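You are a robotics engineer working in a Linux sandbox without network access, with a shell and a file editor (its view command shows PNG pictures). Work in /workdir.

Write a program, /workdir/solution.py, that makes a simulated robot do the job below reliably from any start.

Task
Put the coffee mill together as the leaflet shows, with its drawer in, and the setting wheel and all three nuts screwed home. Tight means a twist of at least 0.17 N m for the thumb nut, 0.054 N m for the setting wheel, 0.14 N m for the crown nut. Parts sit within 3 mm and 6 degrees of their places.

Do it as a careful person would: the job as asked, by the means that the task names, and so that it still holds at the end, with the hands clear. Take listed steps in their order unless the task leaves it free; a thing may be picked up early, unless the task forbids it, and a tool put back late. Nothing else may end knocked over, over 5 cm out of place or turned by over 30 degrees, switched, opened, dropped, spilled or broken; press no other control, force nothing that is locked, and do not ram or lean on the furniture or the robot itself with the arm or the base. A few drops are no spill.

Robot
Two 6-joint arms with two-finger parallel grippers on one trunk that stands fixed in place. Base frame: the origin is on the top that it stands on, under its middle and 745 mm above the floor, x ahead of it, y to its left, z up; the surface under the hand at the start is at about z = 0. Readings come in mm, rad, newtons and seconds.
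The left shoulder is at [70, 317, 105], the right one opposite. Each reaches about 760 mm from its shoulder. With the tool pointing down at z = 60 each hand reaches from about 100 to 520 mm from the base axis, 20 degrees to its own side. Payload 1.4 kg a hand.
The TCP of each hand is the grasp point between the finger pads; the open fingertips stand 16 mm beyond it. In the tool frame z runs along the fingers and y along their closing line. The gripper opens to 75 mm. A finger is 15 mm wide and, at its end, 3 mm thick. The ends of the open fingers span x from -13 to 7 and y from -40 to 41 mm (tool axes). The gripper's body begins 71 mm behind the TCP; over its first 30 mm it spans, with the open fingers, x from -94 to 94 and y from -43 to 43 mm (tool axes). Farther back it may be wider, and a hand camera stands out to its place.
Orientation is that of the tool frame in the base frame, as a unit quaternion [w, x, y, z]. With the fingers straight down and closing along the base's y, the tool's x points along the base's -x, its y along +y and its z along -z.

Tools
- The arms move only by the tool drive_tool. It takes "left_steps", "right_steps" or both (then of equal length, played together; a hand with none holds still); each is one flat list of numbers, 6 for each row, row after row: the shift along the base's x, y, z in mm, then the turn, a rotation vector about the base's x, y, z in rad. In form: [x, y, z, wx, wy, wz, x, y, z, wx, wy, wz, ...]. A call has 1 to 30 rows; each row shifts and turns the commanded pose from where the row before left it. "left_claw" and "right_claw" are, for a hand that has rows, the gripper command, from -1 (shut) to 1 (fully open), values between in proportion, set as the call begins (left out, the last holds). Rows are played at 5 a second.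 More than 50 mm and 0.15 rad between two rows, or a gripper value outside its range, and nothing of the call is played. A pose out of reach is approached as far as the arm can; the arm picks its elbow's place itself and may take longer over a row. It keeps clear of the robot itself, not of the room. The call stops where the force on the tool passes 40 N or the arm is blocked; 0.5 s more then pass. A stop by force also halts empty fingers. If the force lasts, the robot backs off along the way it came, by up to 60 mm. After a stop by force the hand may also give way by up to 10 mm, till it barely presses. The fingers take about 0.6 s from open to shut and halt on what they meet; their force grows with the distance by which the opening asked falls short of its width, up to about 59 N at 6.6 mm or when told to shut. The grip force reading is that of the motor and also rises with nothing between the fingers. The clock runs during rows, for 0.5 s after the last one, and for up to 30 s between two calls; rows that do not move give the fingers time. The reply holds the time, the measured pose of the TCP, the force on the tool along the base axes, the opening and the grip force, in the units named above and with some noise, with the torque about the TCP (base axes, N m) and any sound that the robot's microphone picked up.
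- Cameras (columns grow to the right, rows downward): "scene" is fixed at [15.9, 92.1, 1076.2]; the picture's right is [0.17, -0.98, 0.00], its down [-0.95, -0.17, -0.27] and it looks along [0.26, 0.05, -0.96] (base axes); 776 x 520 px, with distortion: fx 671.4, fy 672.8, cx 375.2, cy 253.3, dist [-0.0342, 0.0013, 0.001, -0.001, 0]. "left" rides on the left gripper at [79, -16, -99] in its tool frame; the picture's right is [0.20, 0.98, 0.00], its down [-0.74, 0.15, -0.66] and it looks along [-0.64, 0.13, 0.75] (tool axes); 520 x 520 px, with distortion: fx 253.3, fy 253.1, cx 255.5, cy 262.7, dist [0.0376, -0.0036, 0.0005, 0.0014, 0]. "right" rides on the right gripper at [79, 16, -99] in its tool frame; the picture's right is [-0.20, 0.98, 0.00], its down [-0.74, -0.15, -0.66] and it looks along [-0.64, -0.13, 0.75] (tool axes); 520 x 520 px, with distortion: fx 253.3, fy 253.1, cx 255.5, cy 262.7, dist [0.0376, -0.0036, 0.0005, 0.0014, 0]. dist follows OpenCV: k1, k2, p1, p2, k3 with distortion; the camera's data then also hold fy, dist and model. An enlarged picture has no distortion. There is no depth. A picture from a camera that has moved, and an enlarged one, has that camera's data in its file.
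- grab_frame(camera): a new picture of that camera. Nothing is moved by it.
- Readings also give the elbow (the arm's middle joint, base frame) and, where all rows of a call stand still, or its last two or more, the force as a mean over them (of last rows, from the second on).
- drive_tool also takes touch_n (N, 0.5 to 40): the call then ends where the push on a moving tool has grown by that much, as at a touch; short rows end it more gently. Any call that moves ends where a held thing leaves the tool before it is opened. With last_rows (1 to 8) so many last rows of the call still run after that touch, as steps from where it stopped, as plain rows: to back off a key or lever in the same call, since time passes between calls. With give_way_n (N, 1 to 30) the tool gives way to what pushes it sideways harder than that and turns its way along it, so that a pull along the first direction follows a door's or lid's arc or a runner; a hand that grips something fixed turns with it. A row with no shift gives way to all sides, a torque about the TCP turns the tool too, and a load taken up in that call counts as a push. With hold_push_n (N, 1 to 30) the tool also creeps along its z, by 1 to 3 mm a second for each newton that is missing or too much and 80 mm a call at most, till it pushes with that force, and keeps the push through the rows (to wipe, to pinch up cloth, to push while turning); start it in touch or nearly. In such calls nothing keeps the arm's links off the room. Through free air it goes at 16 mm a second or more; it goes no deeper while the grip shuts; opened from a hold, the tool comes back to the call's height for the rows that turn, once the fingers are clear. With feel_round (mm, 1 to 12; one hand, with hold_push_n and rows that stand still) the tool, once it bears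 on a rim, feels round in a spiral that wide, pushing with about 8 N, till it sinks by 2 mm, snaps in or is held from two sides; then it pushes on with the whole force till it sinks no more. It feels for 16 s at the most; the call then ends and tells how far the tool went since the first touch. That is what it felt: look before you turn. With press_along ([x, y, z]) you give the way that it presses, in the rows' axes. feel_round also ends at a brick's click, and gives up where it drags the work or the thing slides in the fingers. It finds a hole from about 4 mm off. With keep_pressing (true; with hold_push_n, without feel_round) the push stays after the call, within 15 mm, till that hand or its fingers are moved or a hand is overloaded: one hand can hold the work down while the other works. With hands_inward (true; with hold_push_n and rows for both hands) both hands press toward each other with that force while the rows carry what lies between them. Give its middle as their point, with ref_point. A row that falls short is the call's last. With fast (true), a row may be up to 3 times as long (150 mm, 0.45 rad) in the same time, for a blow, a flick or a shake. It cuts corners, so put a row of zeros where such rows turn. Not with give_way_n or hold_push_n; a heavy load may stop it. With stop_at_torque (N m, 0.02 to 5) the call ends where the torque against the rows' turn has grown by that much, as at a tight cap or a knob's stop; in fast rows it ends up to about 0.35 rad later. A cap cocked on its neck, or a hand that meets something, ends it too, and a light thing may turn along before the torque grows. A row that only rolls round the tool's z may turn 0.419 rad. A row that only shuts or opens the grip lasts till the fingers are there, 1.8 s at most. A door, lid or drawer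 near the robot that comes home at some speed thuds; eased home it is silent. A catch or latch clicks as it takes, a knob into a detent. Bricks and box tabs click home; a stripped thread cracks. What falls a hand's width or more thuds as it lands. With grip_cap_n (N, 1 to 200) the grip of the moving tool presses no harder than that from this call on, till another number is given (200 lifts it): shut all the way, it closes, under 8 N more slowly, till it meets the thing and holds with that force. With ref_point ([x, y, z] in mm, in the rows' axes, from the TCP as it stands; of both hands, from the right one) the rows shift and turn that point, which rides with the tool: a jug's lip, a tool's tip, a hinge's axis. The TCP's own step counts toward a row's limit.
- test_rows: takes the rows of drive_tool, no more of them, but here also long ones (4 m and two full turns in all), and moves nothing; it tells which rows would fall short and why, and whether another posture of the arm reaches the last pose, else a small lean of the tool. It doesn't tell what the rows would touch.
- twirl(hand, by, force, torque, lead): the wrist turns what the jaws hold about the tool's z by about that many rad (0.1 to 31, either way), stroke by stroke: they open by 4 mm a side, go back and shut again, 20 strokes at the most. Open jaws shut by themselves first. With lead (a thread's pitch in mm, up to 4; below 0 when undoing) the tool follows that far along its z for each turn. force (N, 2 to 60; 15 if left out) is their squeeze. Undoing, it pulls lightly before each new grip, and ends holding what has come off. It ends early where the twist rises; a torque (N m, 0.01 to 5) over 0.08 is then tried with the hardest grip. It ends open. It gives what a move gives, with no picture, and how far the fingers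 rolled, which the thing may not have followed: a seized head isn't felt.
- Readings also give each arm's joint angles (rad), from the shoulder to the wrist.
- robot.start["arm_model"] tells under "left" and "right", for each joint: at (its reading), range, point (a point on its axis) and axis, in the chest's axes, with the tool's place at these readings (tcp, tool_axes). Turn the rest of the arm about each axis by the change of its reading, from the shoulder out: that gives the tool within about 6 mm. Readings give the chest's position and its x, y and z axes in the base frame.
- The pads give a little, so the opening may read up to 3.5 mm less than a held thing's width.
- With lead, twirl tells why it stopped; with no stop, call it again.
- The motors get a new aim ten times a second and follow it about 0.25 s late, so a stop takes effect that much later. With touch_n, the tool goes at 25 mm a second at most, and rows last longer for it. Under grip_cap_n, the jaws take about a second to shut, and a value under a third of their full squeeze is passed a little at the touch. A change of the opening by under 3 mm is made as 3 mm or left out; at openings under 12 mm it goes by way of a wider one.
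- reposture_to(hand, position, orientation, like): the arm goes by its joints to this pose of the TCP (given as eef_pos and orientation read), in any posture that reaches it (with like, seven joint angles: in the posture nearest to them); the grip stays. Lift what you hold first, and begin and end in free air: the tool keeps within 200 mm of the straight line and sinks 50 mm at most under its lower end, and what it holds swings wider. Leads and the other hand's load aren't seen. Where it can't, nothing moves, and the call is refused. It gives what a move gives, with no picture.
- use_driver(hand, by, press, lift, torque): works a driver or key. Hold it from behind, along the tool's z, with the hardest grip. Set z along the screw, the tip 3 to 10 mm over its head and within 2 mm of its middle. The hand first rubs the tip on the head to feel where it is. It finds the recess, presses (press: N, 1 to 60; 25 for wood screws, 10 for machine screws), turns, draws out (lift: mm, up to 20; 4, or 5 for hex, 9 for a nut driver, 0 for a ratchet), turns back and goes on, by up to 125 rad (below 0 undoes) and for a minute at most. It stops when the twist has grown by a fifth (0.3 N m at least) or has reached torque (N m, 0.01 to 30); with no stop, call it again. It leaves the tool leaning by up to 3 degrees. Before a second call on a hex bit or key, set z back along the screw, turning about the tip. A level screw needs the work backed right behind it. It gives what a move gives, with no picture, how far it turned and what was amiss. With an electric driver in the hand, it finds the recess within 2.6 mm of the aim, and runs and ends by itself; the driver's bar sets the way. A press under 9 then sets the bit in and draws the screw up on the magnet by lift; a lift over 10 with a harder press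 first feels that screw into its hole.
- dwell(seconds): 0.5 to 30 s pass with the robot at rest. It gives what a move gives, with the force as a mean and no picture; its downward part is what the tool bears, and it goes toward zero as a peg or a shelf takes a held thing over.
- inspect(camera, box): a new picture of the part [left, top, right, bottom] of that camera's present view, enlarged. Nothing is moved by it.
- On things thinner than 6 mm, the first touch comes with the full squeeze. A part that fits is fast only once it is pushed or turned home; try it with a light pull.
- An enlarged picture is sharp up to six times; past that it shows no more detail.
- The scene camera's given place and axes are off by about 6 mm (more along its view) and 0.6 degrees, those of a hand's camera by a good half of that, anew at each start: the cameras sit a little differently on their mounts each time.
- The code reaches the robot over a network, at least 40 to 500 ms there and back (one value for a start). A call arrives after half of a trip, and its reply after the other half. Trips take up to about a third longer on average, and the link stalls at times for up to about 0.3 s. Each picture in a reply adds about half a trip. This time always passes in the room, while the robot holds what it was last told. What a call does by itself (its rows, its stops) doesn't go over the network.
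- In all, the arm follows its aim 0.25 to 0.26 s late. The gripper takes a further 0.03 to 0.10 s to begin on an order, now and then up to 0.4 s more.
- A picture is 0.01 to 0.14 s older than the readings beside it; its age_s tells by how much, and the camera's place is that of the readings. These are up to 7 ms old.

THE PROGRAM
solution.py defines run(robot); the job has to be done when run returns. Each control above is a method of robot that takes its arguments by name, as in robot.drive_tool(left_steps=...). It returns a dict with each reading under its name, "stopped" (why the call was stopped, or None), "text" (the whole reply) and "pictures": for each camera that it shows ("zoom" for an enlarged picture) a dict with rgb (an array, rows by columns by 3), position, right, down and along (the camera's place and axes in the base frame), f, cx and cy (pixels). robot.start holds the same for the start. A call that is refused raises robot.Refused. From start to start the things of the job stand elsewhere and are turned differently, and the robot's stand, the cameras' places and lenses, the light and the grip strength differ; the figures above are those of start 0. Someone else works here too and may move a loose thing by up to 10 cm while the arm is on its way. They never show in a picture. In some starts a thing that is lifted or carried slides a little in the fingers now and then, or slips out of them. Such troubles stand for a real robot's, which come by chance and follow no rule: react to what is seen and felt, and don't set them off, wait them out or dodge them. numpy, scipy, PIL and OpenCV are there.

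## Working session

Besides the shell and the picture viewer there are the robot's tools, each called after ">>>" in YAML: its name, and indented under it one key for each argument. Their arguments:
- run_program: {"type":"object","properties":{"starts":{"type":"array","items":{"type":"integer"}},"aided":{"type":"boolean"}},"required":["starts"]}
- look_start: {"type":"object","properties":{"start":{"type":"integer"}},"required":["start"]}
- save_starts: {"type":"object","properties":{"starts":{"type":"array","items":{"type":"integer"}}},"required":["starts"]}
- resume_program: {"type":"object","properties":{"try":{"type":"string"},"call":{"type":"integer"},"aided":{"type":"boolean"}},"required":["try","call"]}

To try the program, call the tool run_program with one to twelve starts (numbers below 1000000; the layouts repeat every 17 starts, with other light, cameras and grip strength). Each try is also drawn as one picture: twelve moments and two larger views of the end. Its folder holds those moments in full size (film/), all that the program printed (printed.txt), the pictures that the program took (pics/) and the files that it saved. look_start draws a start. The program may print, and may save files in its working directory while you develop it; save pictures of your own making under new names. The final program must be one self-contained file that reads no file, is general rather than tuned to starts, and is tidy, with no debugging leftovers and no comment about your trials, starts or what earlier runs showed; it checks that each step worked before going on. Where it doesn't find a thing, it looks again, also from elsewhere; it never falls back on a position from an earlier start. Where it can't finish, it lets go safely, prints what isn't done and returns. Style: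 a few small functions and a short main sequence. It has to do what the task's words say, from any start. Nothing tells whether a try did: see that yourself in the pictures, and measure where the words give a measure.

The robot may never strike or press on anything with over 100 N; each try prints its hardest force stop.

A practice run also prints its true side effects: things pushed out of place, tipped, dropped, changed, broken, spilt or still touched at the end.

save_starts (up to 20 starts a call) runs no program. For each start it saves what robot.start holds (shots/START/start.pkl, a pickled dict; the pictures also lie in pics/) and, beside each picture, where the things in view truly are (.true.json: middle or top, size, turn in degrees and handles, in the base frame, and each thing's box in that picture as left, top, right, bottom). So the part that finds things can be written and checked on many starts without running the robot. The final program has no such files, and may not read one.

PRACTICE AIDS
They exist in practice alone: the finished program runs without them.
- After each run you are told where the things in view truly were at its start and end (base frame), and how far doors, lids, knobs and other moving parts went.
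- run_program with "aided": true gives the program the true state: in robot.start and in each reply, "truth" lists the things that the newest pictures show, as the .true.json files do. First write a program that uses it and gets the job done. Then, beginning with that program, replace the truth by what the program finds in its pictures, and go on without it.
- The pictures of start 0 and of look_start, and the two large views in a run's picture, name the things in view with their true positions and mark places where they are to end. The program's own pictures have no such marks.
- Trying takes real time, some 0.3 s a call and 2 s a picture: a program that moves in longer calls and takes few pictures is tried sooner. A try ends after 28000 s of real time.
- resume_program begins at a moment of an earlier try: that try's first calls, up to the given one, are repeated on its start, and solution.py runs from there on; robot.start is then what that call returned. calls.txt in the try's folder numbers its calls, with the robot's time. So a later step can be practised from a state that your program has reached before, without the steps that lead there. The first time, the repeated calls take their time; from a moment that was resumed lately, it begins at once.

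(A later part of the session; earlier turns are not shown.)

```bash
cd /workdir && ls -la . src dev && wc -l src/*.py dev/*.py
```

```text
.:
total 60
drwxr-xr-x  9 agent agent 4096 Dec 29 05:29 .
drwxr-xr-x 22 root  root  4096 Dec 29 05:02 ..
drwxr-xr-x  3 agent agent 4096 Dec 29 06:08 dev
-rw-r--r--  1 agent agent  905 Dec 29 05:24 k1.py
-rw-r--r--  1 agent agent  946 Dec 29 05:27 lay.py
-rw-r--r--  1 agent agent 1004 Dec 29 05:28 mont.py
drwxr-xr-x  2 agent agent 4096 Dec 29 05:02 pics
drwxr-xr-x 19 agent agent 4096 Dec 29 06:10 runs
drwxr-xr-x 19 agent agent 4096 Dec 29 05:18 shots
-rw-r--r--  1 agent agent  958 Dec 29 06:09 solution.py
drwxr-xr-x  2 agent agent 4096 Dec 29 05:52 src
drwxr-xr-x  3 agent agent 4096 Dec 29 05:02 start0
-rw-r--r--  1 agent agent  758 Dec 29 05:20 tab.py
drwxr-xr-x  2 agent agent 4096 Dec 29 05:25 v

dev:
total 8664
drwxr-xr-x 3 agent agent    4096 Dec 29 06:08 .
drwxr-xr-x 9 agent agent    4096 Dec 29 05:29 ..
drwxr-xr-x 2 agent agent    4096 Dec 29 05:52 __pycache__
-rw-r--r-- 1 agent agent    1756 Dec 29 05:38 armerr.py
-rw-r--r-- 1 agent agent    3987 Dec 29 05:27 base.py
-rw-r--r-- 1 agent agent 8702501 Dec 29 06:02 cal1.pkl
-rw-r--r-- 1 agent agent    1646 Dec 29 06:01 cal1.py
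-rw-r--r-- 1 agent agent    2592 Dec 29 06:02 cal2.py
-rw-r--r-- 1 agent agent    2993 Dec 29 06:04 cal3.py
-rw-r--r-- 1 agent agent     761 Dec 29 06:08 calls.py
-rw-r--r-- 1 agent agent    1614 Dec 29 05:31 core.py
-rw-r--r-- 1 agent agent   43958 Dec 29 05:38 err2.pkl
-rw-r--r-- 1 agent agent   43958 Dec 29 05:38 err9.pkl
-rw-r--r-- 1 agent agent    1665 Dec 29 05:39 errfit.py
-rw-r--r-- 1 agent agent    3096 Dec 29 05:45 finger.py
-rw-r--r-- 1 agent agent     790 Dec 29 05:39 fric.py
-rw-r--r-- 1 agent agent    2436 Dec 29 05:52 harness.py
-rw-r--r-- 1 agent agent    1274 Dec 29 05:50 lib.py
-rw-r--r-- 1 agent agent    3259 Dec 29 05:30 measure.py
-rw-r--r-- 1 agent agent    2719 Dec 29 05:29 param.py
-rw-r--r-- 1 agent agent    1514 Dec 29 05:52 spy.py
-rw-r--r-- 1 agent agent     916 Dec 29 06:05 t.py

src:
total 60
drwxr-xr-x 2 agent agent 4096 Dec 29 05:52 .
drwxr-xr-x 9 agent agent 4096 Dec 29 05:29 ..
-rw-r--r-- 1 agent agent 5390 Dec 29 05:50 a_geometry.py
-rw-r--r-- 1 agent agent 3202 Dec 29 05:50 b_models.py
-rw-r--r-- 1 agent agent 9206 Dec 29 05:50 c_vision.py
-rw-r--r-- 1 agent agent 9417 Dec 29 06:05 d_arm.py
-rw-r--r-- 1 agent agent 3799 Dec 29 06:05 e_calibration.py
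-rw-r--r-- 1 agent agent 2206 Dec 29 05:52 f_parts.py
-rw-r--r-- 1 agent agent 6594 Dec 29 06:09 g_work.py
  150 src/a_geometry.py
   49 src/b_models.py
  167 src/c_vision.py
  203 src/d_arm.py
   64 src/e_calibration.py
   44 src/f_parts.py
  124 src/g_work.py
   30 dev/armerr.py
   73 dev/base.py
   29 dev/cal1.py
   36 dev/cal2.py
   41 dev/cal3.py
    9 dev/calls.py
   25 dev/core.py
   30 dev/errfit.py
   50 dev/finger.py
   13 dev/fric.py
   47 dev/harness.py
   21 dev/lib.py
   47 dev/measure.py
   29 dev/param.py
   20 dev/spy.py
   16 dev/t.py
 1317 total
```

```bash
cd /workdir && cat src/a_geometry.py src/b_models.py src/c_vision.py
```

```text
"""Assembles the coffee mill in the order of its leaflet.

The arms' readings are a few degrees off, so everything is placed by sight: models of the parts are fitted to the
edges in the pictures, and the held part is steered until it lies over its place. Lengths are in mm.
"""
import cv2
import numpy as np
from scipy.spatial.transform import Rotation


# ---------------------------------------------------------------- poses

def turn(vector):
    """The pose that turns by a rotation vector (rad)."""
    pose = np.eye(4)
    pose[:3, :3] = cv2.Rodrigues(np.asarray(vector, float))[0]
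    return pose


def at(x=0, y=0, z=0, yaw=0):
    """An upright pose; yaw in degrees."""
    pose = turn([0, 0, np.radians(yaw)])
    pose[:3, 3] = x, y, z
    return pose


def pitch(degrees):
    return turn([0, np.radians(degrees), 0])


def roll(degrees):
    return turn([np.radians(degrees), 0, 0])


def frame(axes, origin):
    pose = at(*origin)
    pose[:3, :3] = Rotation.from_matrix(np.transpose(axes)).as_matrix()
    return pose


def pointing(x, y, z, heading=0, lean=0):
    """A tool pose with the fingers down, their tips leaning out along the heading."""
    return at(x, y, z, heading) @ pitch(180 - lean)


def inv(pose):
    return np.linalg.inv(pose)


def apply(pose, points):
    return np.asarray(points, float) @ pose[:3, :3].T + pose[:3, 3]


def nudge(pose, step):
    """Shifts a pose by step[:3] and turns it about its own origin by step[3:], both in the outer axes."""
    moved = turn(step[3:]) @ pose
    moved[:3, 3] = pose[:3, 3] + step[:3]
    return moved


def gap(start, end):
    """The step that nudges one pose onto another."""
    return np.r_[end[:3, 3] - start[:3, 3], Rotation.from_matrix(end[:3, :3] @ start[:3, :3].T).as_rotvec()]


def twist_at(axes, origin, point):
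    """How a nudge along and about the axes at an origin shows as a nudge at another point."""
    return np.block([[axes, np.cross(axes.T, point - origin).T], [np.zeros((3, 3)), axes]])


def yaw_of(pose):
    return np.degrees(np.arctan2(pose[1, 0] - pose[0, 1], pose[0, 0] + pose[1, 1]))


def tilt_of(pose):
    return np.degrees(np.arccos(np.clip(pose[2, 2], -1, 1)))


def wrap(angle, period=360):
    return (angle + period / 2) % period - period / 2


def norm(vector):
    return np.linalg.norm(vector, axis=-1)


# ---------------------------------------------------------------- meshes

class Mesh:
    """Quads and the edges between them; each edge is (vertex, vertex, quad, quad)."""

    def __init__(self, points, quads, edges):
        self.points, self.quads, self.edges = points, quads, edges
        corners = points[quads]
        normals = np.cross(corners[:, 2] - corners[:, 0], corners[:, 3] - corners[:, 1])
        self.normals = normals / (norm(normals)[:, None] + 1e-12)
        self.sharp = (self.normals[edges[:, 2]] * self.normals[edges[:, 3]]).sum(1) < 0.8

    def __add__(self, other):
        shift = [len(self.points)] * 2 + [len(self.quads)] * 2
        return Mesh(np.vstack([self.points, other.points]), np.vstack([self.quads, other.quads + shift[0]]),
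                    np.vstack([self.edges, other.edges + shift]))

    def moved(self, pose):
        return Mesh(apply(pose, self.points), self.quads, self.edges)


def loft(rings):
    """The skin over a sequence of counterclockwise rings of points."""
    rings = np.asarray(rings, float)
    index = np.arange(rings.shape[0] * rings.shape[1]).reshape(rings.shape[:2])
    after, before = np.roll(index, -1, 1), np.roll(index, 1, 1)
    quads = np.stack([index[:-1], after[:-1], after[1:], index[1:]], -1)
    around = np.stack([index[1:-1], after[1:-1], index[:-2], index[1:-1]], -1)
    along = np.stack([index[:-1], index[1:], before[:-1], index[:-1]], -1)
    return Mesh(rings.reshape(-1, 3), quads.reshape(-1, 4), np.vstack([around.reshape(-1, 4), along.reshape(-1, 4)]))


def lathe(*profile, x=0, y=0, sides=32):
    """A solid of revolution from (radius, z) pairs that run upward on its outside."""
    angle = np.arange(sides) * 2 * np.pi / sides
    return loft([np.c_[x + r * np.cos(angle), y + r * np.sin(angle), np.full(sides, z)] for r, z in profile])


def outline(x0, x1, y0, y1, z, corner):
    """A rectangle with rounded corners as a ring of points."""
    centres = [(x1 - corner, y1 - corner), (x0 + corner, y1 - corner), (x0 + corner, y0 + corner),
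               (x1 - corner, y0 + corner)]
    arc = np.radians([0, 22.5, 45, 67.5, 90] if corner else [45])
    return np.array([(x + corner * np.cos(a + k * np.pi / 2), y + corner * np.sin(a + k * np.pi / 2), z)
                     for k, (x, y) in enumerate(centres) for a in arc])


def solid(*rings):
    """A loft that is closed at both ends."""
    first, last = (np.zeros_like(ring, float) + np.mean(ring, 0) for ring in (rings[0], rings[-1]))
    return loft([first, *rings, last])


def block(x0, x1, y0, y1, z0, z1, corner=0, bevel=0):
    """A block with rounded upright edges and a bevel round its top."""
    rings = [outline(x0, x1, y0, y1, z, corner) for z in (z0, z1 - bevel)]
    if bevel:
        rings.append(outline(x0 + bevel, x1 - bevel, y0 + bevel, y1 - bevel, z1, corner))
    return solid(*rings)


def hole(radius, z, x=0, y=0, sides=24):
    """The mouth of a hole in an upward face."""
    return lathe((radius + 0.05, z + 0.02), (radius, z + 0.02), (radius, z), x=x, y=y, sides=sides)


# ---------------------------------------------------------------- the parts, each with its origin on its axis, at its foot

def tube(inner, outer, height, sides=32):
    return lathe((inner, 0), (outer, 0), (outer, height), (inner, height), (inner, 0), (outer, 0), sides=sides)


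def stud(x):
    return lathe((3, 61), (3, 62), (2.95, 136.5), (2, 137.5), (0, 137.5), x=x, sides=16)


MESHES = {
    "box": block(-72, 72, -85, 68, 0, 10, bevel=3) + block(-65.8, 65.8, -63.8, 63.8, 52, 62, 4)
    + block(-60.8, -41.5, -60, 60, 10, 52) + block(41.5, 60.8, -60, 60, 10, 52) + block(-41.5, 41.5, 50, 59, 10, 52)
    + hole(19, 62, sides=32) + stud(-50) + stud(50),
    "drawer": block(-45.8, 45.8, -5.8, 0, 0.3, 40.5) + block(-39.8, -36, 0, 98, 0, 35) + block(36, 39.8, 0, 98, 0, 35)
    + block(-37, 37, 97.5, 101.5, 0, 34.5) + block(-36, 36, 0, 97.5, 0, 3)
    + lathe((4, -1), (4, 0), (4, 6.5), (7.5, 7.5), (9, 16.5), (6, 20.4), (0, 20.4), sides=20).moved(
        at(0, -5.8, 21.5) @ roll(90)),
    "seat": block(-60.8, 60.8, -30.8, 30.8, 0, 5, 5.5) + lathe((31, 4), (31, 5), (31, 7.6), (26.6, 7.6), (26.6, 5), (0, 5))
    + hole(3.75, 5, -50) + hole(3.75, 5, 50) + hole(4.5, 5) + hole(4.5, 5, 0, -12.5) + hole(4.5, 5, 0, 12.5),
    "ring": lathe((16.5, 0), (26, 0), (26, 19), (25, 20), (20.5, 20), (16.5, 0), (26, 0)),
    "spindle": lathe((0, 0), (15, 0), (8, 19), (4.95, 19), (4.95, 71.5), (0, 71.5), sides=24)
    + block(-3.5, 3.5, -3.5, 3.5, 71.5, 81) + lathe((2.9, 80), (2.9, 81), (2.9, 92), (2, 93), (0, 93), sides=16),
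    "hopper": lathe((26.6, 0), (30.2, 0), (30.2, 9), (41.5, 32), (38.2, 32), (26.6, 9), (21, 9), (21, 6), (26.6, 6),
                    (26.6, 0), (30.2, 0), sides=40),
    "pillar": tube(3.5, 7, 50.7, 24),
    "bridge": block(-60.8, 60.8, -9.8, 9.8, 0, 6, 4.4) + hole(3.7, 6, -50) + hole(3.7, 6, 50) + hole(5.6, 6),
    "nut": lathe((3.3, 0), (8, 0), (8, 3), (12.5, 3), (12.5, 12), (3.3, 12), (3.3, 0), (8, 0)),
    "washer": tube(5.5, 11, 4),
    "wheel": tube(5.4, 17, 10),
    "crank": block(-9.9, 9.9, -9.9, 9.9, 0, 8.8, 3.8) + block(9, 85, -5.5, 5.5, 0, 4.9) + block(-30, -9, -5.5, 5.5, 0, 4.9)
    + hole(5.6, 8.8, sides=4).moved(at(yaw=45)) + lathe((0, 0), (12, 0), (12, 11), (9, 14), (0, 14), x=-35.7)
    + lathe((7, 4), (7, 4.9), (12, 20), (12.1, 29.8), (7, 36), (0, 36), x=76.2, sides=24),
    "crown": lathe((0, 0), (7.5, 0), (7.5, 3), (11, 3), (11, 12), (9.3, 12), (8.5, 14), (6.8, 15.6), (4, 16.7), (0, 17)),
    "board": block(-120, 120, -135, 135, 0, 8, bevel=1.5),
}

# Sections of a finger: z in the tool frame, its span along x, and its faces' distances from the opening.
FINGER = [(-55, -64.2, 9.3, 3.4, 22.8), (-40, -54.7, 9.2, 2.5, 16.9), (-22, -37.2, 9.1, 1.05, 9.4),
          (-8, -24.8, 8.2, 0.2, 5.2), (4, -13.7, 7.9, -0.45, 3.6), (14.5, -4.1, 7.3, -0.4, 1.7), (16, -2.4, 4.7, 0.1, 1.7)]
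PALM = block(-90, 11, -60, 60, -78, -55) + lathe((0, -170), (30, -170), (30, -78), (0, -78), x=-44, sides=12)


def fingers(opening):
    first, second = (solid(*[outline(back, front, *sorted(side * (opening / 2 + np.array(faces))), z, 0)
                             for z, back, front, *faces in FINGER]) for side in (1, -1))
    return first + second


# ---------------------------------------------------------------- fitting models to pictures

class View:
    """An undistorted picture, with the pose of its camera."""

    def __init__(self, picture, pose):
        self.rgb, self.pose = picture["rgb"], pose
        self.f, self.centre = picture["f"], np.array([picture["cx"], picture["cy"]])
        self.size = np.array(self.rgb.shape[1::-1])
        self.smooth = cv2.GaussianBlur(np.log(self.rgb.astype(np.float32) + 30), (0, 0), 0.9)
        self.maps = {}

    def pixels(self, points):
        local = apply(inv(self.pose), points)
        return self.f * local[..., :2] / np.maximum(local[..., 2:], 1e-3) + self.centre

    def holds(self, pixels, margin=3):
        return ((pixels > margin) & (pixels < self.size - 1 - margin)).all(-1)

    def on_plane(self, pixels, z):
        rays = np.insert((pixels - self.centre) / self.f, 2, 1, axis=-1) @ self.pose[:3, :3].T
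        return self.pose[:3, 3] + rays * (z - self.pose[2, 3]) / rays[..., 2:]

    def hidden(self, points, meshes):
        """Which of the points lie behind a face of the meshes."""
        eye = self.pose[:3, 3]
        rays = (points - eye) * (1 - 0.7 / norm(points - eye))[:, None]
        hidden = np.zeros(len(points), bool)
        pixels = self.pixels(points)
        for mesh in meshes:
            corners = self.pixels(mesh.points)
            near = np.flatnonzero(~hidden & (pixels >= corners.min(0)).all(1) & (pixels <= corners.max(0)).all(1))
            if not len(near):
                continue
            depth = ((mesh.points[mesh.quads[:, 0]] - eye) * mesh.normals).sum(1)
            quads = mesh.points[mesh.quads[depth < 0]] - eye
            sides = np.cross(quads, np.roll(quads, -1, 1))
            behind = rays[near] @ mesh.normals[depth < 0].T < depth[depth < 0]
            for k in range(4):
                behind &= rays[near] @ sides[:, k].T <= 1e-6
            hidden[near] = behind.any(1)
        return hidden

    def contour(self, mesh, others=(), spacing=5):
        """Points along the visible edges of a mesh, and the edges' directions."""
        eye = self.pose[:3, 3]
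        front = ((mesh.points[mesh.quads[:, 0]] - eye) * mesh.normals).sum(1) < 0
        left, right = front[mesh.edges[:, 2]], front[mesh.edges[:, 3]]
        edges = mesh.edges[(left != right) | (mesh.sharp & left)]
        start, run = mesh.points[edges[:, 0]], mesh.points[edges[:, 1]] - mesh.points[edges[:, 0]]
        middle = start + run / 2 - eye
        lengths = self.f * norm(np.cross(run, middle)) / norm(middle) ** 2 / spacing
        ends = np.cumsum(lengths)
        marks = np.arange(0.5, ends[-1])
        edge = np.searchsorted(ends, marks)
        points = start[edge] + run[edge] * (1 - (ends[edge] - marks) / lengths[edge])[:, None]
        keep = self.holds(self.pixels(points))
        keep[keep] = ~self.hidden(points[keep], [mesh, *others])
        return points[keep], (run[edge] / norm(run[edge])[:, None])[keep]

    def normals(self, points, directions):
        along = self.pixels(points + 0.05 * directions) - self.pixels(points)
        return along[..., ::-1] * [-1, 1] / (norm(along)[..., None] + 1e-12)

    def edges_across(self, pixels, normals, reach):
        """Offsets and strengths (0 to 1) of the clearest edges along each normal."""
        steps = np.arange(-reach - 2, reach + 3)
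        lines = pixels[:, None] + steps[:, None] * normals[:, None]
        profile = sum(cv2.remap(self.smooth, (lines + side * normals[:, None, ::-1] * [1, -1]).astype(np.float32),
                                None, cv2.INTER_LINEAR, borderMode=cv2.BORDER_REPLICATE) for side in (-2, 0, 2)) / 3
        slope = norm(profile[:, 2:] - profile[:, :-2])
        before, here, after = slope[:, :-2], slope[:, 1:-1], slope[:, 2:]
        offsets = steps[2:-2] + 0.5 * (after - before) / np.maximum(2 * here - before - after, 1e-6)
        peaks = np.where((here >= before) & (here > after), here, 0)
        best = np.argsort(-peaks, 1)[:, :4]
        peaks = np.take_along_axis(peaks, best, 1)
        strength = peaks ** 2 / (peaks ** 2 + 0.06 ** 2) * np.sqrt(peaks / (peaks[:, :1] + 1e-9))
        return np.clip(np.take_along_axis(offsets, best, 1), -reach - 1, reach + 1), strength

    def edge_maps(self, blur):
        """For eight directions, how near each pixel is to an edge of that direction, less what clutter would give."""
        if blur not in self.maps:
            image = cv2.GaussianBlur(self.smooth, (0, 0), 0.8)
            dx, dy = (cv2.Sobel(image, cv2.CV_32F, *order) for order in ((1, 0), (0, 1)))
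            channel = np.argmax(dx * dx + dy * dy, 2)[..., None]
            dx, dy = (np.take_along_axis(d, channel, 2)[..., 0] for d in (dx, dy))
            edges = cv2.Canny((dx * 1000).astype(np.int16), (dy * 1000).astype(np.int16), 70, 150, L2gradient=True) > 0
            angle = np.degrees(np.arctan2(dy, dx))
            maps = []
            for k in range(8):
                off = ~(edges & (abs(wrap(angle - 22.5 * k, 180)) < 22))
                near = np.exp(-0.5 * (np.minimum(cv2.distanceTransform(off.astype(np.uint8), cv2.DIST_L2, 3), 99)
                                      / blur) ** 2)
                maps.append(near - 0.7 * cv2.blur(near, (int(10 * blur), int(10 * blur))))
            self.maps[blur] = np.array(maps)
        return self.maps[blur]

    def match(self, points, directions, shifts, blur):
        """How well a contour lies on the picture's edges when shifted by each of the shifts."""
        normals = self.normals(points, directions)
        bins = np.round(np.degrees(np.arctan2(normals[:, 1], normals[:, 0])) / 22.5).astype(int) % 8
        to_local = self.pose[:3, :3].astype(np.float32)
        local = ((points - self.pose[:3, 3]) @ to_local)[None] + (shifts @ to_local)[:, None]
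        pixels = np.rint(self.f * local[..., :2] / np.maximum(local[..., 2:], 1) + self.centre).astype(int)
        u, v = np.moveaxis(np.clip(pixels, 0, self.size - 1), -1, 0)
        return (self.edge_maps(blur)[bins, v, u] * self.holds(pixels)).mean(1)


def edge_terms(view, mesh, others, pivot, reach):
    """For each contour point: how its pixel offset depends on a nudge about the pivot, and the edges near it."""
    points, directions = view.contour(mesh, others)
    if not len(points):
        return np.zeros((0, 6)), np.zeros((0, 4)), np.zeros((0, 4))
    pixels, normals = view.pixels(points), view.normals(points, directions)
    depth = apply(inv(view.pose), points)[:, 2:]
    pull = np.c_[normals * view.f, -(normals * (pixels - view.centre)).sum(1)] / depth @ view.pose[:3, :3].T
    return np.c_[pull, np.cross(points - pivot, pull)], *view.edges_across(pixels, normals, reach)


def settle_edges(slopes, offsets, strengths, stiffness, rest, widths):
    """The step that brings the contour points onto edges, held by a spring toward the step `rest`."""
    step = np.zeros(slopes.shape[1])
    for width in widths:
        misses = offsets - (slopes @ step)[:, None]
        weights = strengths * np.exp(-0.5 * (misses / width) ** 2)
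        weights /= (weights.sum(1, keepdims=True) + 0.15) * 8 * width ** 2
        firmness = slopes.T @ (slopes * weights.sum(1)[:, None]) + stiffness
        step = np.linalg.solve(firmness, slopes.T @ (weights * offsets).sum(1) + stiffness @ rest)
    support = (strengths * (abs(offsets - (slopes @ step)[:, None]) < 1.6)).max(1)
    return step, support, firmness


class Fit:
    """A fitted pose, the share of the visible contour that lies on edges, and the inverse of the pose's covariance."""

    def __init__(self, pose, support=0.0, firmness=None):
        self.pose, self.support, self.firmness = pose, support, firmness


def fit(views, mesh, pose, slack, others=(), reaches=(12, 5, 3), axes=np.eye(3)):
    """Refines the pose of a mesh; slack says how far it may be off along and about the axes (mm, degrees)."""
    turned = np.kron(np.eye(2), axes)
    stiffness = turned @ np.diag(1 / np.r_[slack[:3], np.radians(slack[3:])] ** 2) @ turned.T
    first = pose
    for reach in reaches:
        placed = mesh.moved(pose)
        terms = [np.vstack(term) for term in zip(*(edge_terms(v, placed, others, pose[:3, 3], reach) for v in views))]
        if len(terms[0]) < 12:
            return Fit(first)
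        widths = np.geomspace(reach / 2, max(reach / 6, 0.8), 8)
        step, support, firmness = settle_edges(*terms, stiffness, gap(pose, first), widths)
        pose = nudge(pose, step)
    return Fit(pose, support.mean(), firmness)


def slide(view, mesh, pose, reach, others=(), axes=None):
    """Shifts a mesh by up to `reach`, across the view or along two axes, to where its contour fits best."""
    pixel = norm(pose[:3, 3] - view.pose[:3, 3]) / view.f
    stride = max(2, reach / pixel / 40)
    steps = np.arange(-reach, reach, stride * pixel)
    shifts = np.stack(np.meshgrid(steps, steps), -1).reshape(-1, 2) @ (view.pose if axes is None else axes)[:3, :2].T
    points, directions = view.contour(mesh.moved(pose), others, spacing=9)
    if len(points) < 8:
        return pose
    return at(*shifts[view.match(points, directions, shifts, 3 if stride < 4 else 5).argmax()]) @ pose
```

```bash
cd /workdir && cat src/d_arm.py src/e_calibration.py
```

```text
# ---------------------------------------------------------------- the robot

JOINTS = [0, 1, 3, 4, 5, 6]
TIP = 16
FULL_OPENING = 75
# A joint rests short of its aim by its friction. Backing each joint off by this much and coming back always leaves
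# it short on the same side, so that small corrections are followed.
BACK_OFF = np.radians([1.0, 1.5, 1.5, 1.6, 1.5, 1.5])


class Trouble(Exception):
    """A step didn't work."""


class Link:
    """The robot with its latest readings."""

    def __init__(self, robot):
        self.robot, self.readings = robot, robot.start

    def drive(self, **arguments):
        self.readings = self.robot.drive_tool(**arguments)
        return self.readings["stopped"]


class Arm:
    """An arm's kinematics and moves. Poses and joints are the true ones, as far as `offsets` and `base` tell."""

    def __init__(self, link, side):
        self.link, self.side = link, side
        model, chest = link.readings["arm_model"][side], np.array(link.readings["chest position"])
        self.rest, self.limits, points, axes = (np.array(model[key])[JOINTS] for key in ("at", "range", "point", "axis"))
        self.foot = points[0, :2] + chest[:2]
        lift = chest - [*self.foot, 0]
        self.points, self.axes = points + lift, axes / norm(axes)[:, None]
        self.tool = frame(model["tool_axes"], model["tcp"] + lift)
        self.offsets, self.base = np.zeros(6), at(*self.foot)

    def reading(self, name):
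        return np.array(self.link.readings[f"{self.side}_{name}"])

    def forward(self, joints, base=None):
        """The tool's pose and how it moves with each joint."""
        pose, axes, points = self.base if base is None else base, [], []
        for axis, point, angle in zip(self.axes, self.points, joints - self.rest):
            axes.append(pose[:3, :3] @ axis)
            points.append(apply(pose, point))
            step = turn(axis * angle)
            step[:3, 3] = point - step[:3, :3] @ point
            pose = pose @ step
        pose = pose @ self.tool
        return pose, np.vstack([np.cross(axes, pose[:3, 3] - points).T, np.transpose(axes)])

    def solve(self, pose, joints=None, margin=0.03):
        """The joints that give a pose and keep a margin from their limits, or None."""
        if joints is None:
            bearing = self.bearing(pose)
            swing, spin = self.axes[0, 2] * np.radians([bearing, wrap(bearing - yaw_of(pose @ pitch(180)))])
            joints = np.array([swing, 0.3, 1.5, 1.2, 1.57, spin])
        weights = np.array([1, 1, 1, 200, 200, 200])
        for _ in range(30):
            reached, slopes = self.forward(joints)
            miss, slopes = gap(reached, pose) * weights, slopes * weights[:, None]
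            if abs(miss).max() < 0.02:
                room = np.minimum(joints - self.offsets - self.limits[:, 0], self.limits[:, 1] - joints + self.offsets)
                return joints if room.min() > margin and joints[2] > 0.25 else None
            step = np.linalg.solve(slopes.T @ slopes + 20 * np.eye(6), slopes.T @ miss)
            joints = joints + step * min(1, 0.5 / abs(step).max())
        return None

    def bearing(self, pose):
        return np.degrees(np.arctan2(*(pose[:2, 3] - self.foot)[::-1]))

    def distance(self, pose):
        return norm(pose[:2, 3] - self.foot)

    def joints(self):
        pose = at(*self.reading("eef_pos"))
        pose[:3, :3] = Rotation.from_quat(np.roll(self.reading("orientation"), -1)).as_matrix()
        rough = self.reading("joint angles")[JOINTS]
        reached, slopes = self.forward(rough, at(*self.foot))
        slopes, miss = np.vstack([slopes[:3] / 0.1, np.eye(6) / 0.001]), np.r_[gap(reached, pose)[:3] / 0.1, np.zeros(6)]
        return rough + np.linalg.lstsq(slopes, miss, rcond=None)[0] + self.offsets

    def pose(self):
        return self.forward(self.joints())[0]

    def as_read(self, joints):
        return self.forward(joints - self.offsets, at(*self.foot))[0]

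    def opening(self):
        return float(self.reading("grip_width"))

    def follow(self, waypoints, stride=45, fast=False, opening=None, **options):
        """Goes through joint waypoints. Returns why it was stopped, or None."""
        joints = self.joints()
        poses, most = [self.as_read(joints)], 0.42 if fast else 0.14
        for waypoint in waypoints:
            for count in range(1, 200):
                leg = [self.as_read(between) for between in np.linspace(joints, waypoint, count + 1)]
                rows = np.array([gap(*pair) for pair in zip(leg, leg[1:])])
                if norm(rows[:, :3]).max() <= stride and norm(rows[:, 3:]).max() <= most:
                    break
            poses, joints = poses + leg[1:], waypoint
        rows = np.array([gap(*pair) for pair in zip(poses, poses[1:])])
        if opening is not None:
            options[f"{self.side}_claw"] = float(np.clip(2 * opening / FULL_OPENING - 1, -1, 1))
        if fast:
            options["fast"] = True
        for first in range(0, len(rows), 30):
            if stopped := self.link.drive(**{f"{self.side}_steps": rows[first:first + 30].ravel().tolist()}, **options):
                return stopped
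        return None

    def path(self, *poses):
        """The joint waypoints of poses that follow on one another."""
        waypoints = [self.joints()]
        for pose in poses:
            waypoints.append(self.solve(pose, waypoints[-1], margin=-0.02))
            if waypoints[-1] is None:
                raise Trouble(f"the {self.side} hand doesn't reach")
        return waypoints[1:]

    def shift(self, x=0, y=0, z=0, **options):
        """Goes straight from where the tool is."""
        count = int(norm([x, y, z]) / 20) + 1
        return self.follow(self.path(*[at(*np.array([x, y, z]) * (k + 1) / count) @ self.pose() for k in range(count)]),
                           **options)

    def backed_off(self, joints):
        """Waypoints that come onto the joints the way they would in a descent."""
        sides = np.sign(np.linalg.solve(self.forward(joints)[1], [0, 0, 1, 0, 0, 0]))
        sides[[0, 4, 5]] = 1
        back = np.clip(joints + sides * BACK_OFF, *(self.limits.T + self.offsets))
        return [back, back, joints]

    def aim(self, pose, **options):
        """A small, exact move."""
        return self.follow(self.backed_off(self.path(pose)[0]), **options)

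    def raised(self, pose, height, joints):
        """The joints for a pose lifted to a height; the tool leans and draws in where it has to."""
        bearing, distance = self.bearing(pose), self.distance(pose)
        for lean in range(0, 65, 5):
            lifted = nudge(pose, np.r_[0, 0, max(height - pose[2, 3], 0), np.radians(-lean) * at(yaw=bearing)[:3, 1]])
            lifted[:3, 3] += at(yaw=bearing)[:3, 0] * (np.clip(distance, 150, 440) - distance) * min(lean / 30, 1)
            if (found := self.solve(lifted, joints, margin=0.0)) is not None:
                return found
        raise Trouble(f"the {self.side} hand can't rise")

    def travel(self, pose, height, **options):
        """Goes to a pose by way of a height for the TCP."""
        here, there = self.joints(), self.solve(pose, margin=0.0)
        if there is None:
            raise Trouble(f"the {self.side} hand doesn't reach")
        over = [self.raised(self.pose(), height, here), self.raised(pose, height, there)]
        if self.follow(over + self.backed_off(there), **options):
            raise Trouble(f"the {self.side} hand met something on its way")

    def grip(self, opening, **options):
        self.follow([self.joints()], opening=opening, **options)
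        return self.opening()

    def meshes(self):
        pose = self.pose()
        return [fingers(self.opening()).moved(pose), PALM.moved(pose)]


class Camera:
    """A camera on an arm, or a fixed one. `mount` corrects its given pose."""

    def __init__(self, link, name, arm=None):
        self.link, self.name, self.arm = link, name, arm
        self.picture = link.readings["pictures"][name]
        self.given = inv(self.carrier()) @ self.pose_of(self.picture)
        self.mount = np.eye(4)

    @staticmethod
    def pose_of(picture):
        return frame([picture[axis] for axis in ("right", "down", "along")], picture["position"])

    def carrier(self):
        return self.arm.pose() if self.arm else np.eye(4)

    def pose(self):
        return self.carrier() @ self.given @ self.mount

    def look(self, points=None, margin=10):
        """An enlarged picture of the points and so many mm round them, or of the whole view."""
        size = np.array(self.picture["rgb"].shape[1::-1])
        middle, half = size / 2, size / 2
        if points is not None:
            local = apply(inv(self.pose()), points)
            local[:, 2] = np.maximum(local[:, 2], 20)
            pixels = self.picture["f"] * local[:, :2] / local[:, 2:] + [self.picture["cx"], self.picture["cy"]]
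            low, high = np.clip([pixels.min(0), pixels.max(0)], 0, size)
            needed = (high - low) / 2 + margin * self.picture["f"] / local[:, 2].mean()
            half = half * np.clip((needed / half).max(), 1 / 6, 1)
            middle = np.clip((low + high) / 2, half, size - half)
        picture = self.link.robot.inspect(camera=self.name, box=[*map(float, middle - half), *map(float, middle + half)])
        return View(picture["pictures"]["zoom"], self.pose())


# ---------------------------------------------------------------- calibration

# How far off the given figures may be: an arm's joints, its base and its camera; the fixed camera; a landmark.
ARM_DOUBT = [0.03, 0.02, 0.02, 0.04, 0.04, 0.05] + [8, 8, 5, 0.015, 0.02, 1e-4] + [3, 3, 5, 0.006, 0.006, 0.006]
SCENE_DOUBT = [1e-4] * 12 + [6, 6, 10, 0.012, 0.012, 0.012]
LANDMARK_DOUBT = [30, 30, 0.2]


class Calibration:
    """Finds the errors of the arms and cameras from sightings of things that stand on the table."""

    def __init__(self, cameras, landmarks):
        self.cameras, self.landmarks = cameras, landmarks
        self.doubt = np.concatenate([ARM_DOUBT if camera.arm else SCENE_DOUBT for camera in cameras]
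                                    + [LANDMARK_DOUBT] * len(landmarks))
        self.sightings = []

    def add(self, camera, view, landmark, found):
        """Takes in a fit; without a landmark it is one of the camera's own fingers."""
        joints = camera.arm.joints() - camera.arm.offsets if camera.arm else None
        self.sightings.append((camera, joints, inv(view.pose) @ found.pose, landmark, found.firmness))
        for _ in range(3):
            self.improve()

    def terms(self, camera, joints, relative, landmark, firmness):
        """A sighting's miss and how it depends on the unknowns, both weighted."""
        carrier = camera.arm.forward(joints + camera.arm.offsets)[0] if camera.arm else np.eye(4)
        eye = carrier @ camera.given @ camera.mount
        seen = eye @ relative
        point, first = seen[:3, 3], 18 * self.cameras.index(camera)
        slopes = np.zeros((6, len(self.doubt)))
        slopes[:, first + 12:first + 18] = twist_at(eye[:3, :3], eye[:3, 3], point)
        spread = np.linalg.inv(firmness) + np.diag(np.repeat([0.15, 0.001], 3) ** 2)
        if landmark:
            slopes[[0, 1, 5], 18 * len(self.cameras) + 3 * self.landmarks.index(landmark) + np.arange(3)] = -1
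        if landmark and camera.arm:
            swing = twist_at(np.eye(3), carrier[:3, 3], point) @ camera.arm.forward(joints + camera.arm.offsets)[1]
            slopes[:, first:first + 12] = np.c_[swing, twist_at(np.eye(3), camera.arm.base[:3, 3], point)]
            spread += swing @ swing.T * np.radians(0.1) ** 2
        weights = np.linalg.inv(np.linalg.cholesky(spread))
        return weights @ gap(seen, landmark.pose if landmark else carrier), weights @ slopes

    def improve(self):
        misses, slopes = map(np.array, zip(*(self.terms(*sighting) for sighting in self.sightings)))
        state = np.zeros(len(self.doubt))
        for row, camera in zip(state[:18 * len(self.cameras)].reshape(-1, 18), self.cameras):
            row[12:] = gap(np.eye(4), camera.mount)
            if camera.arm:
                row[:12] = np.r_[camera.arm.offsets, gap(at(*camera.arm.foot), camera.arm.base)]
        trust = np.ones(len(misses))
        for _ in range(6):
            trusted = (slopes * trust[:, None, None]).reshape(-1, len(state))
            step = np.linalg.solve(trusted.T @ slopes.reshape(-1, len(state)) + np.diag(self.doubt ** -2),
                                   trusted.T @ misses.ravel() - state / self.doubt ** 2)
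            self.misses = norm(misses - slopes @ step)
            trust = 1 / (1 + (self.misses / 4) ** 2)
        for row, camera in zip(step[:18 * len(self.cameras)].reshape(-1, 18), self.cameras):
            camera.mount = camera.mount @ nudge(np.eye(4), row[12:])
            if camera.arm:
                camera.arm.offsets, camera.arm.base = camera.arm.offsets + row[:6], nudge(camera.arm.base, row[6:12])
        for (x, y, yaw), landmark in zip(step[18 * len(self.cameras):].reshape(-1, 3), self.landmarks):
            landmark.pose = nudge(landmark.pose, np.array([x, y, 0, 0, 0, yaw]))
```

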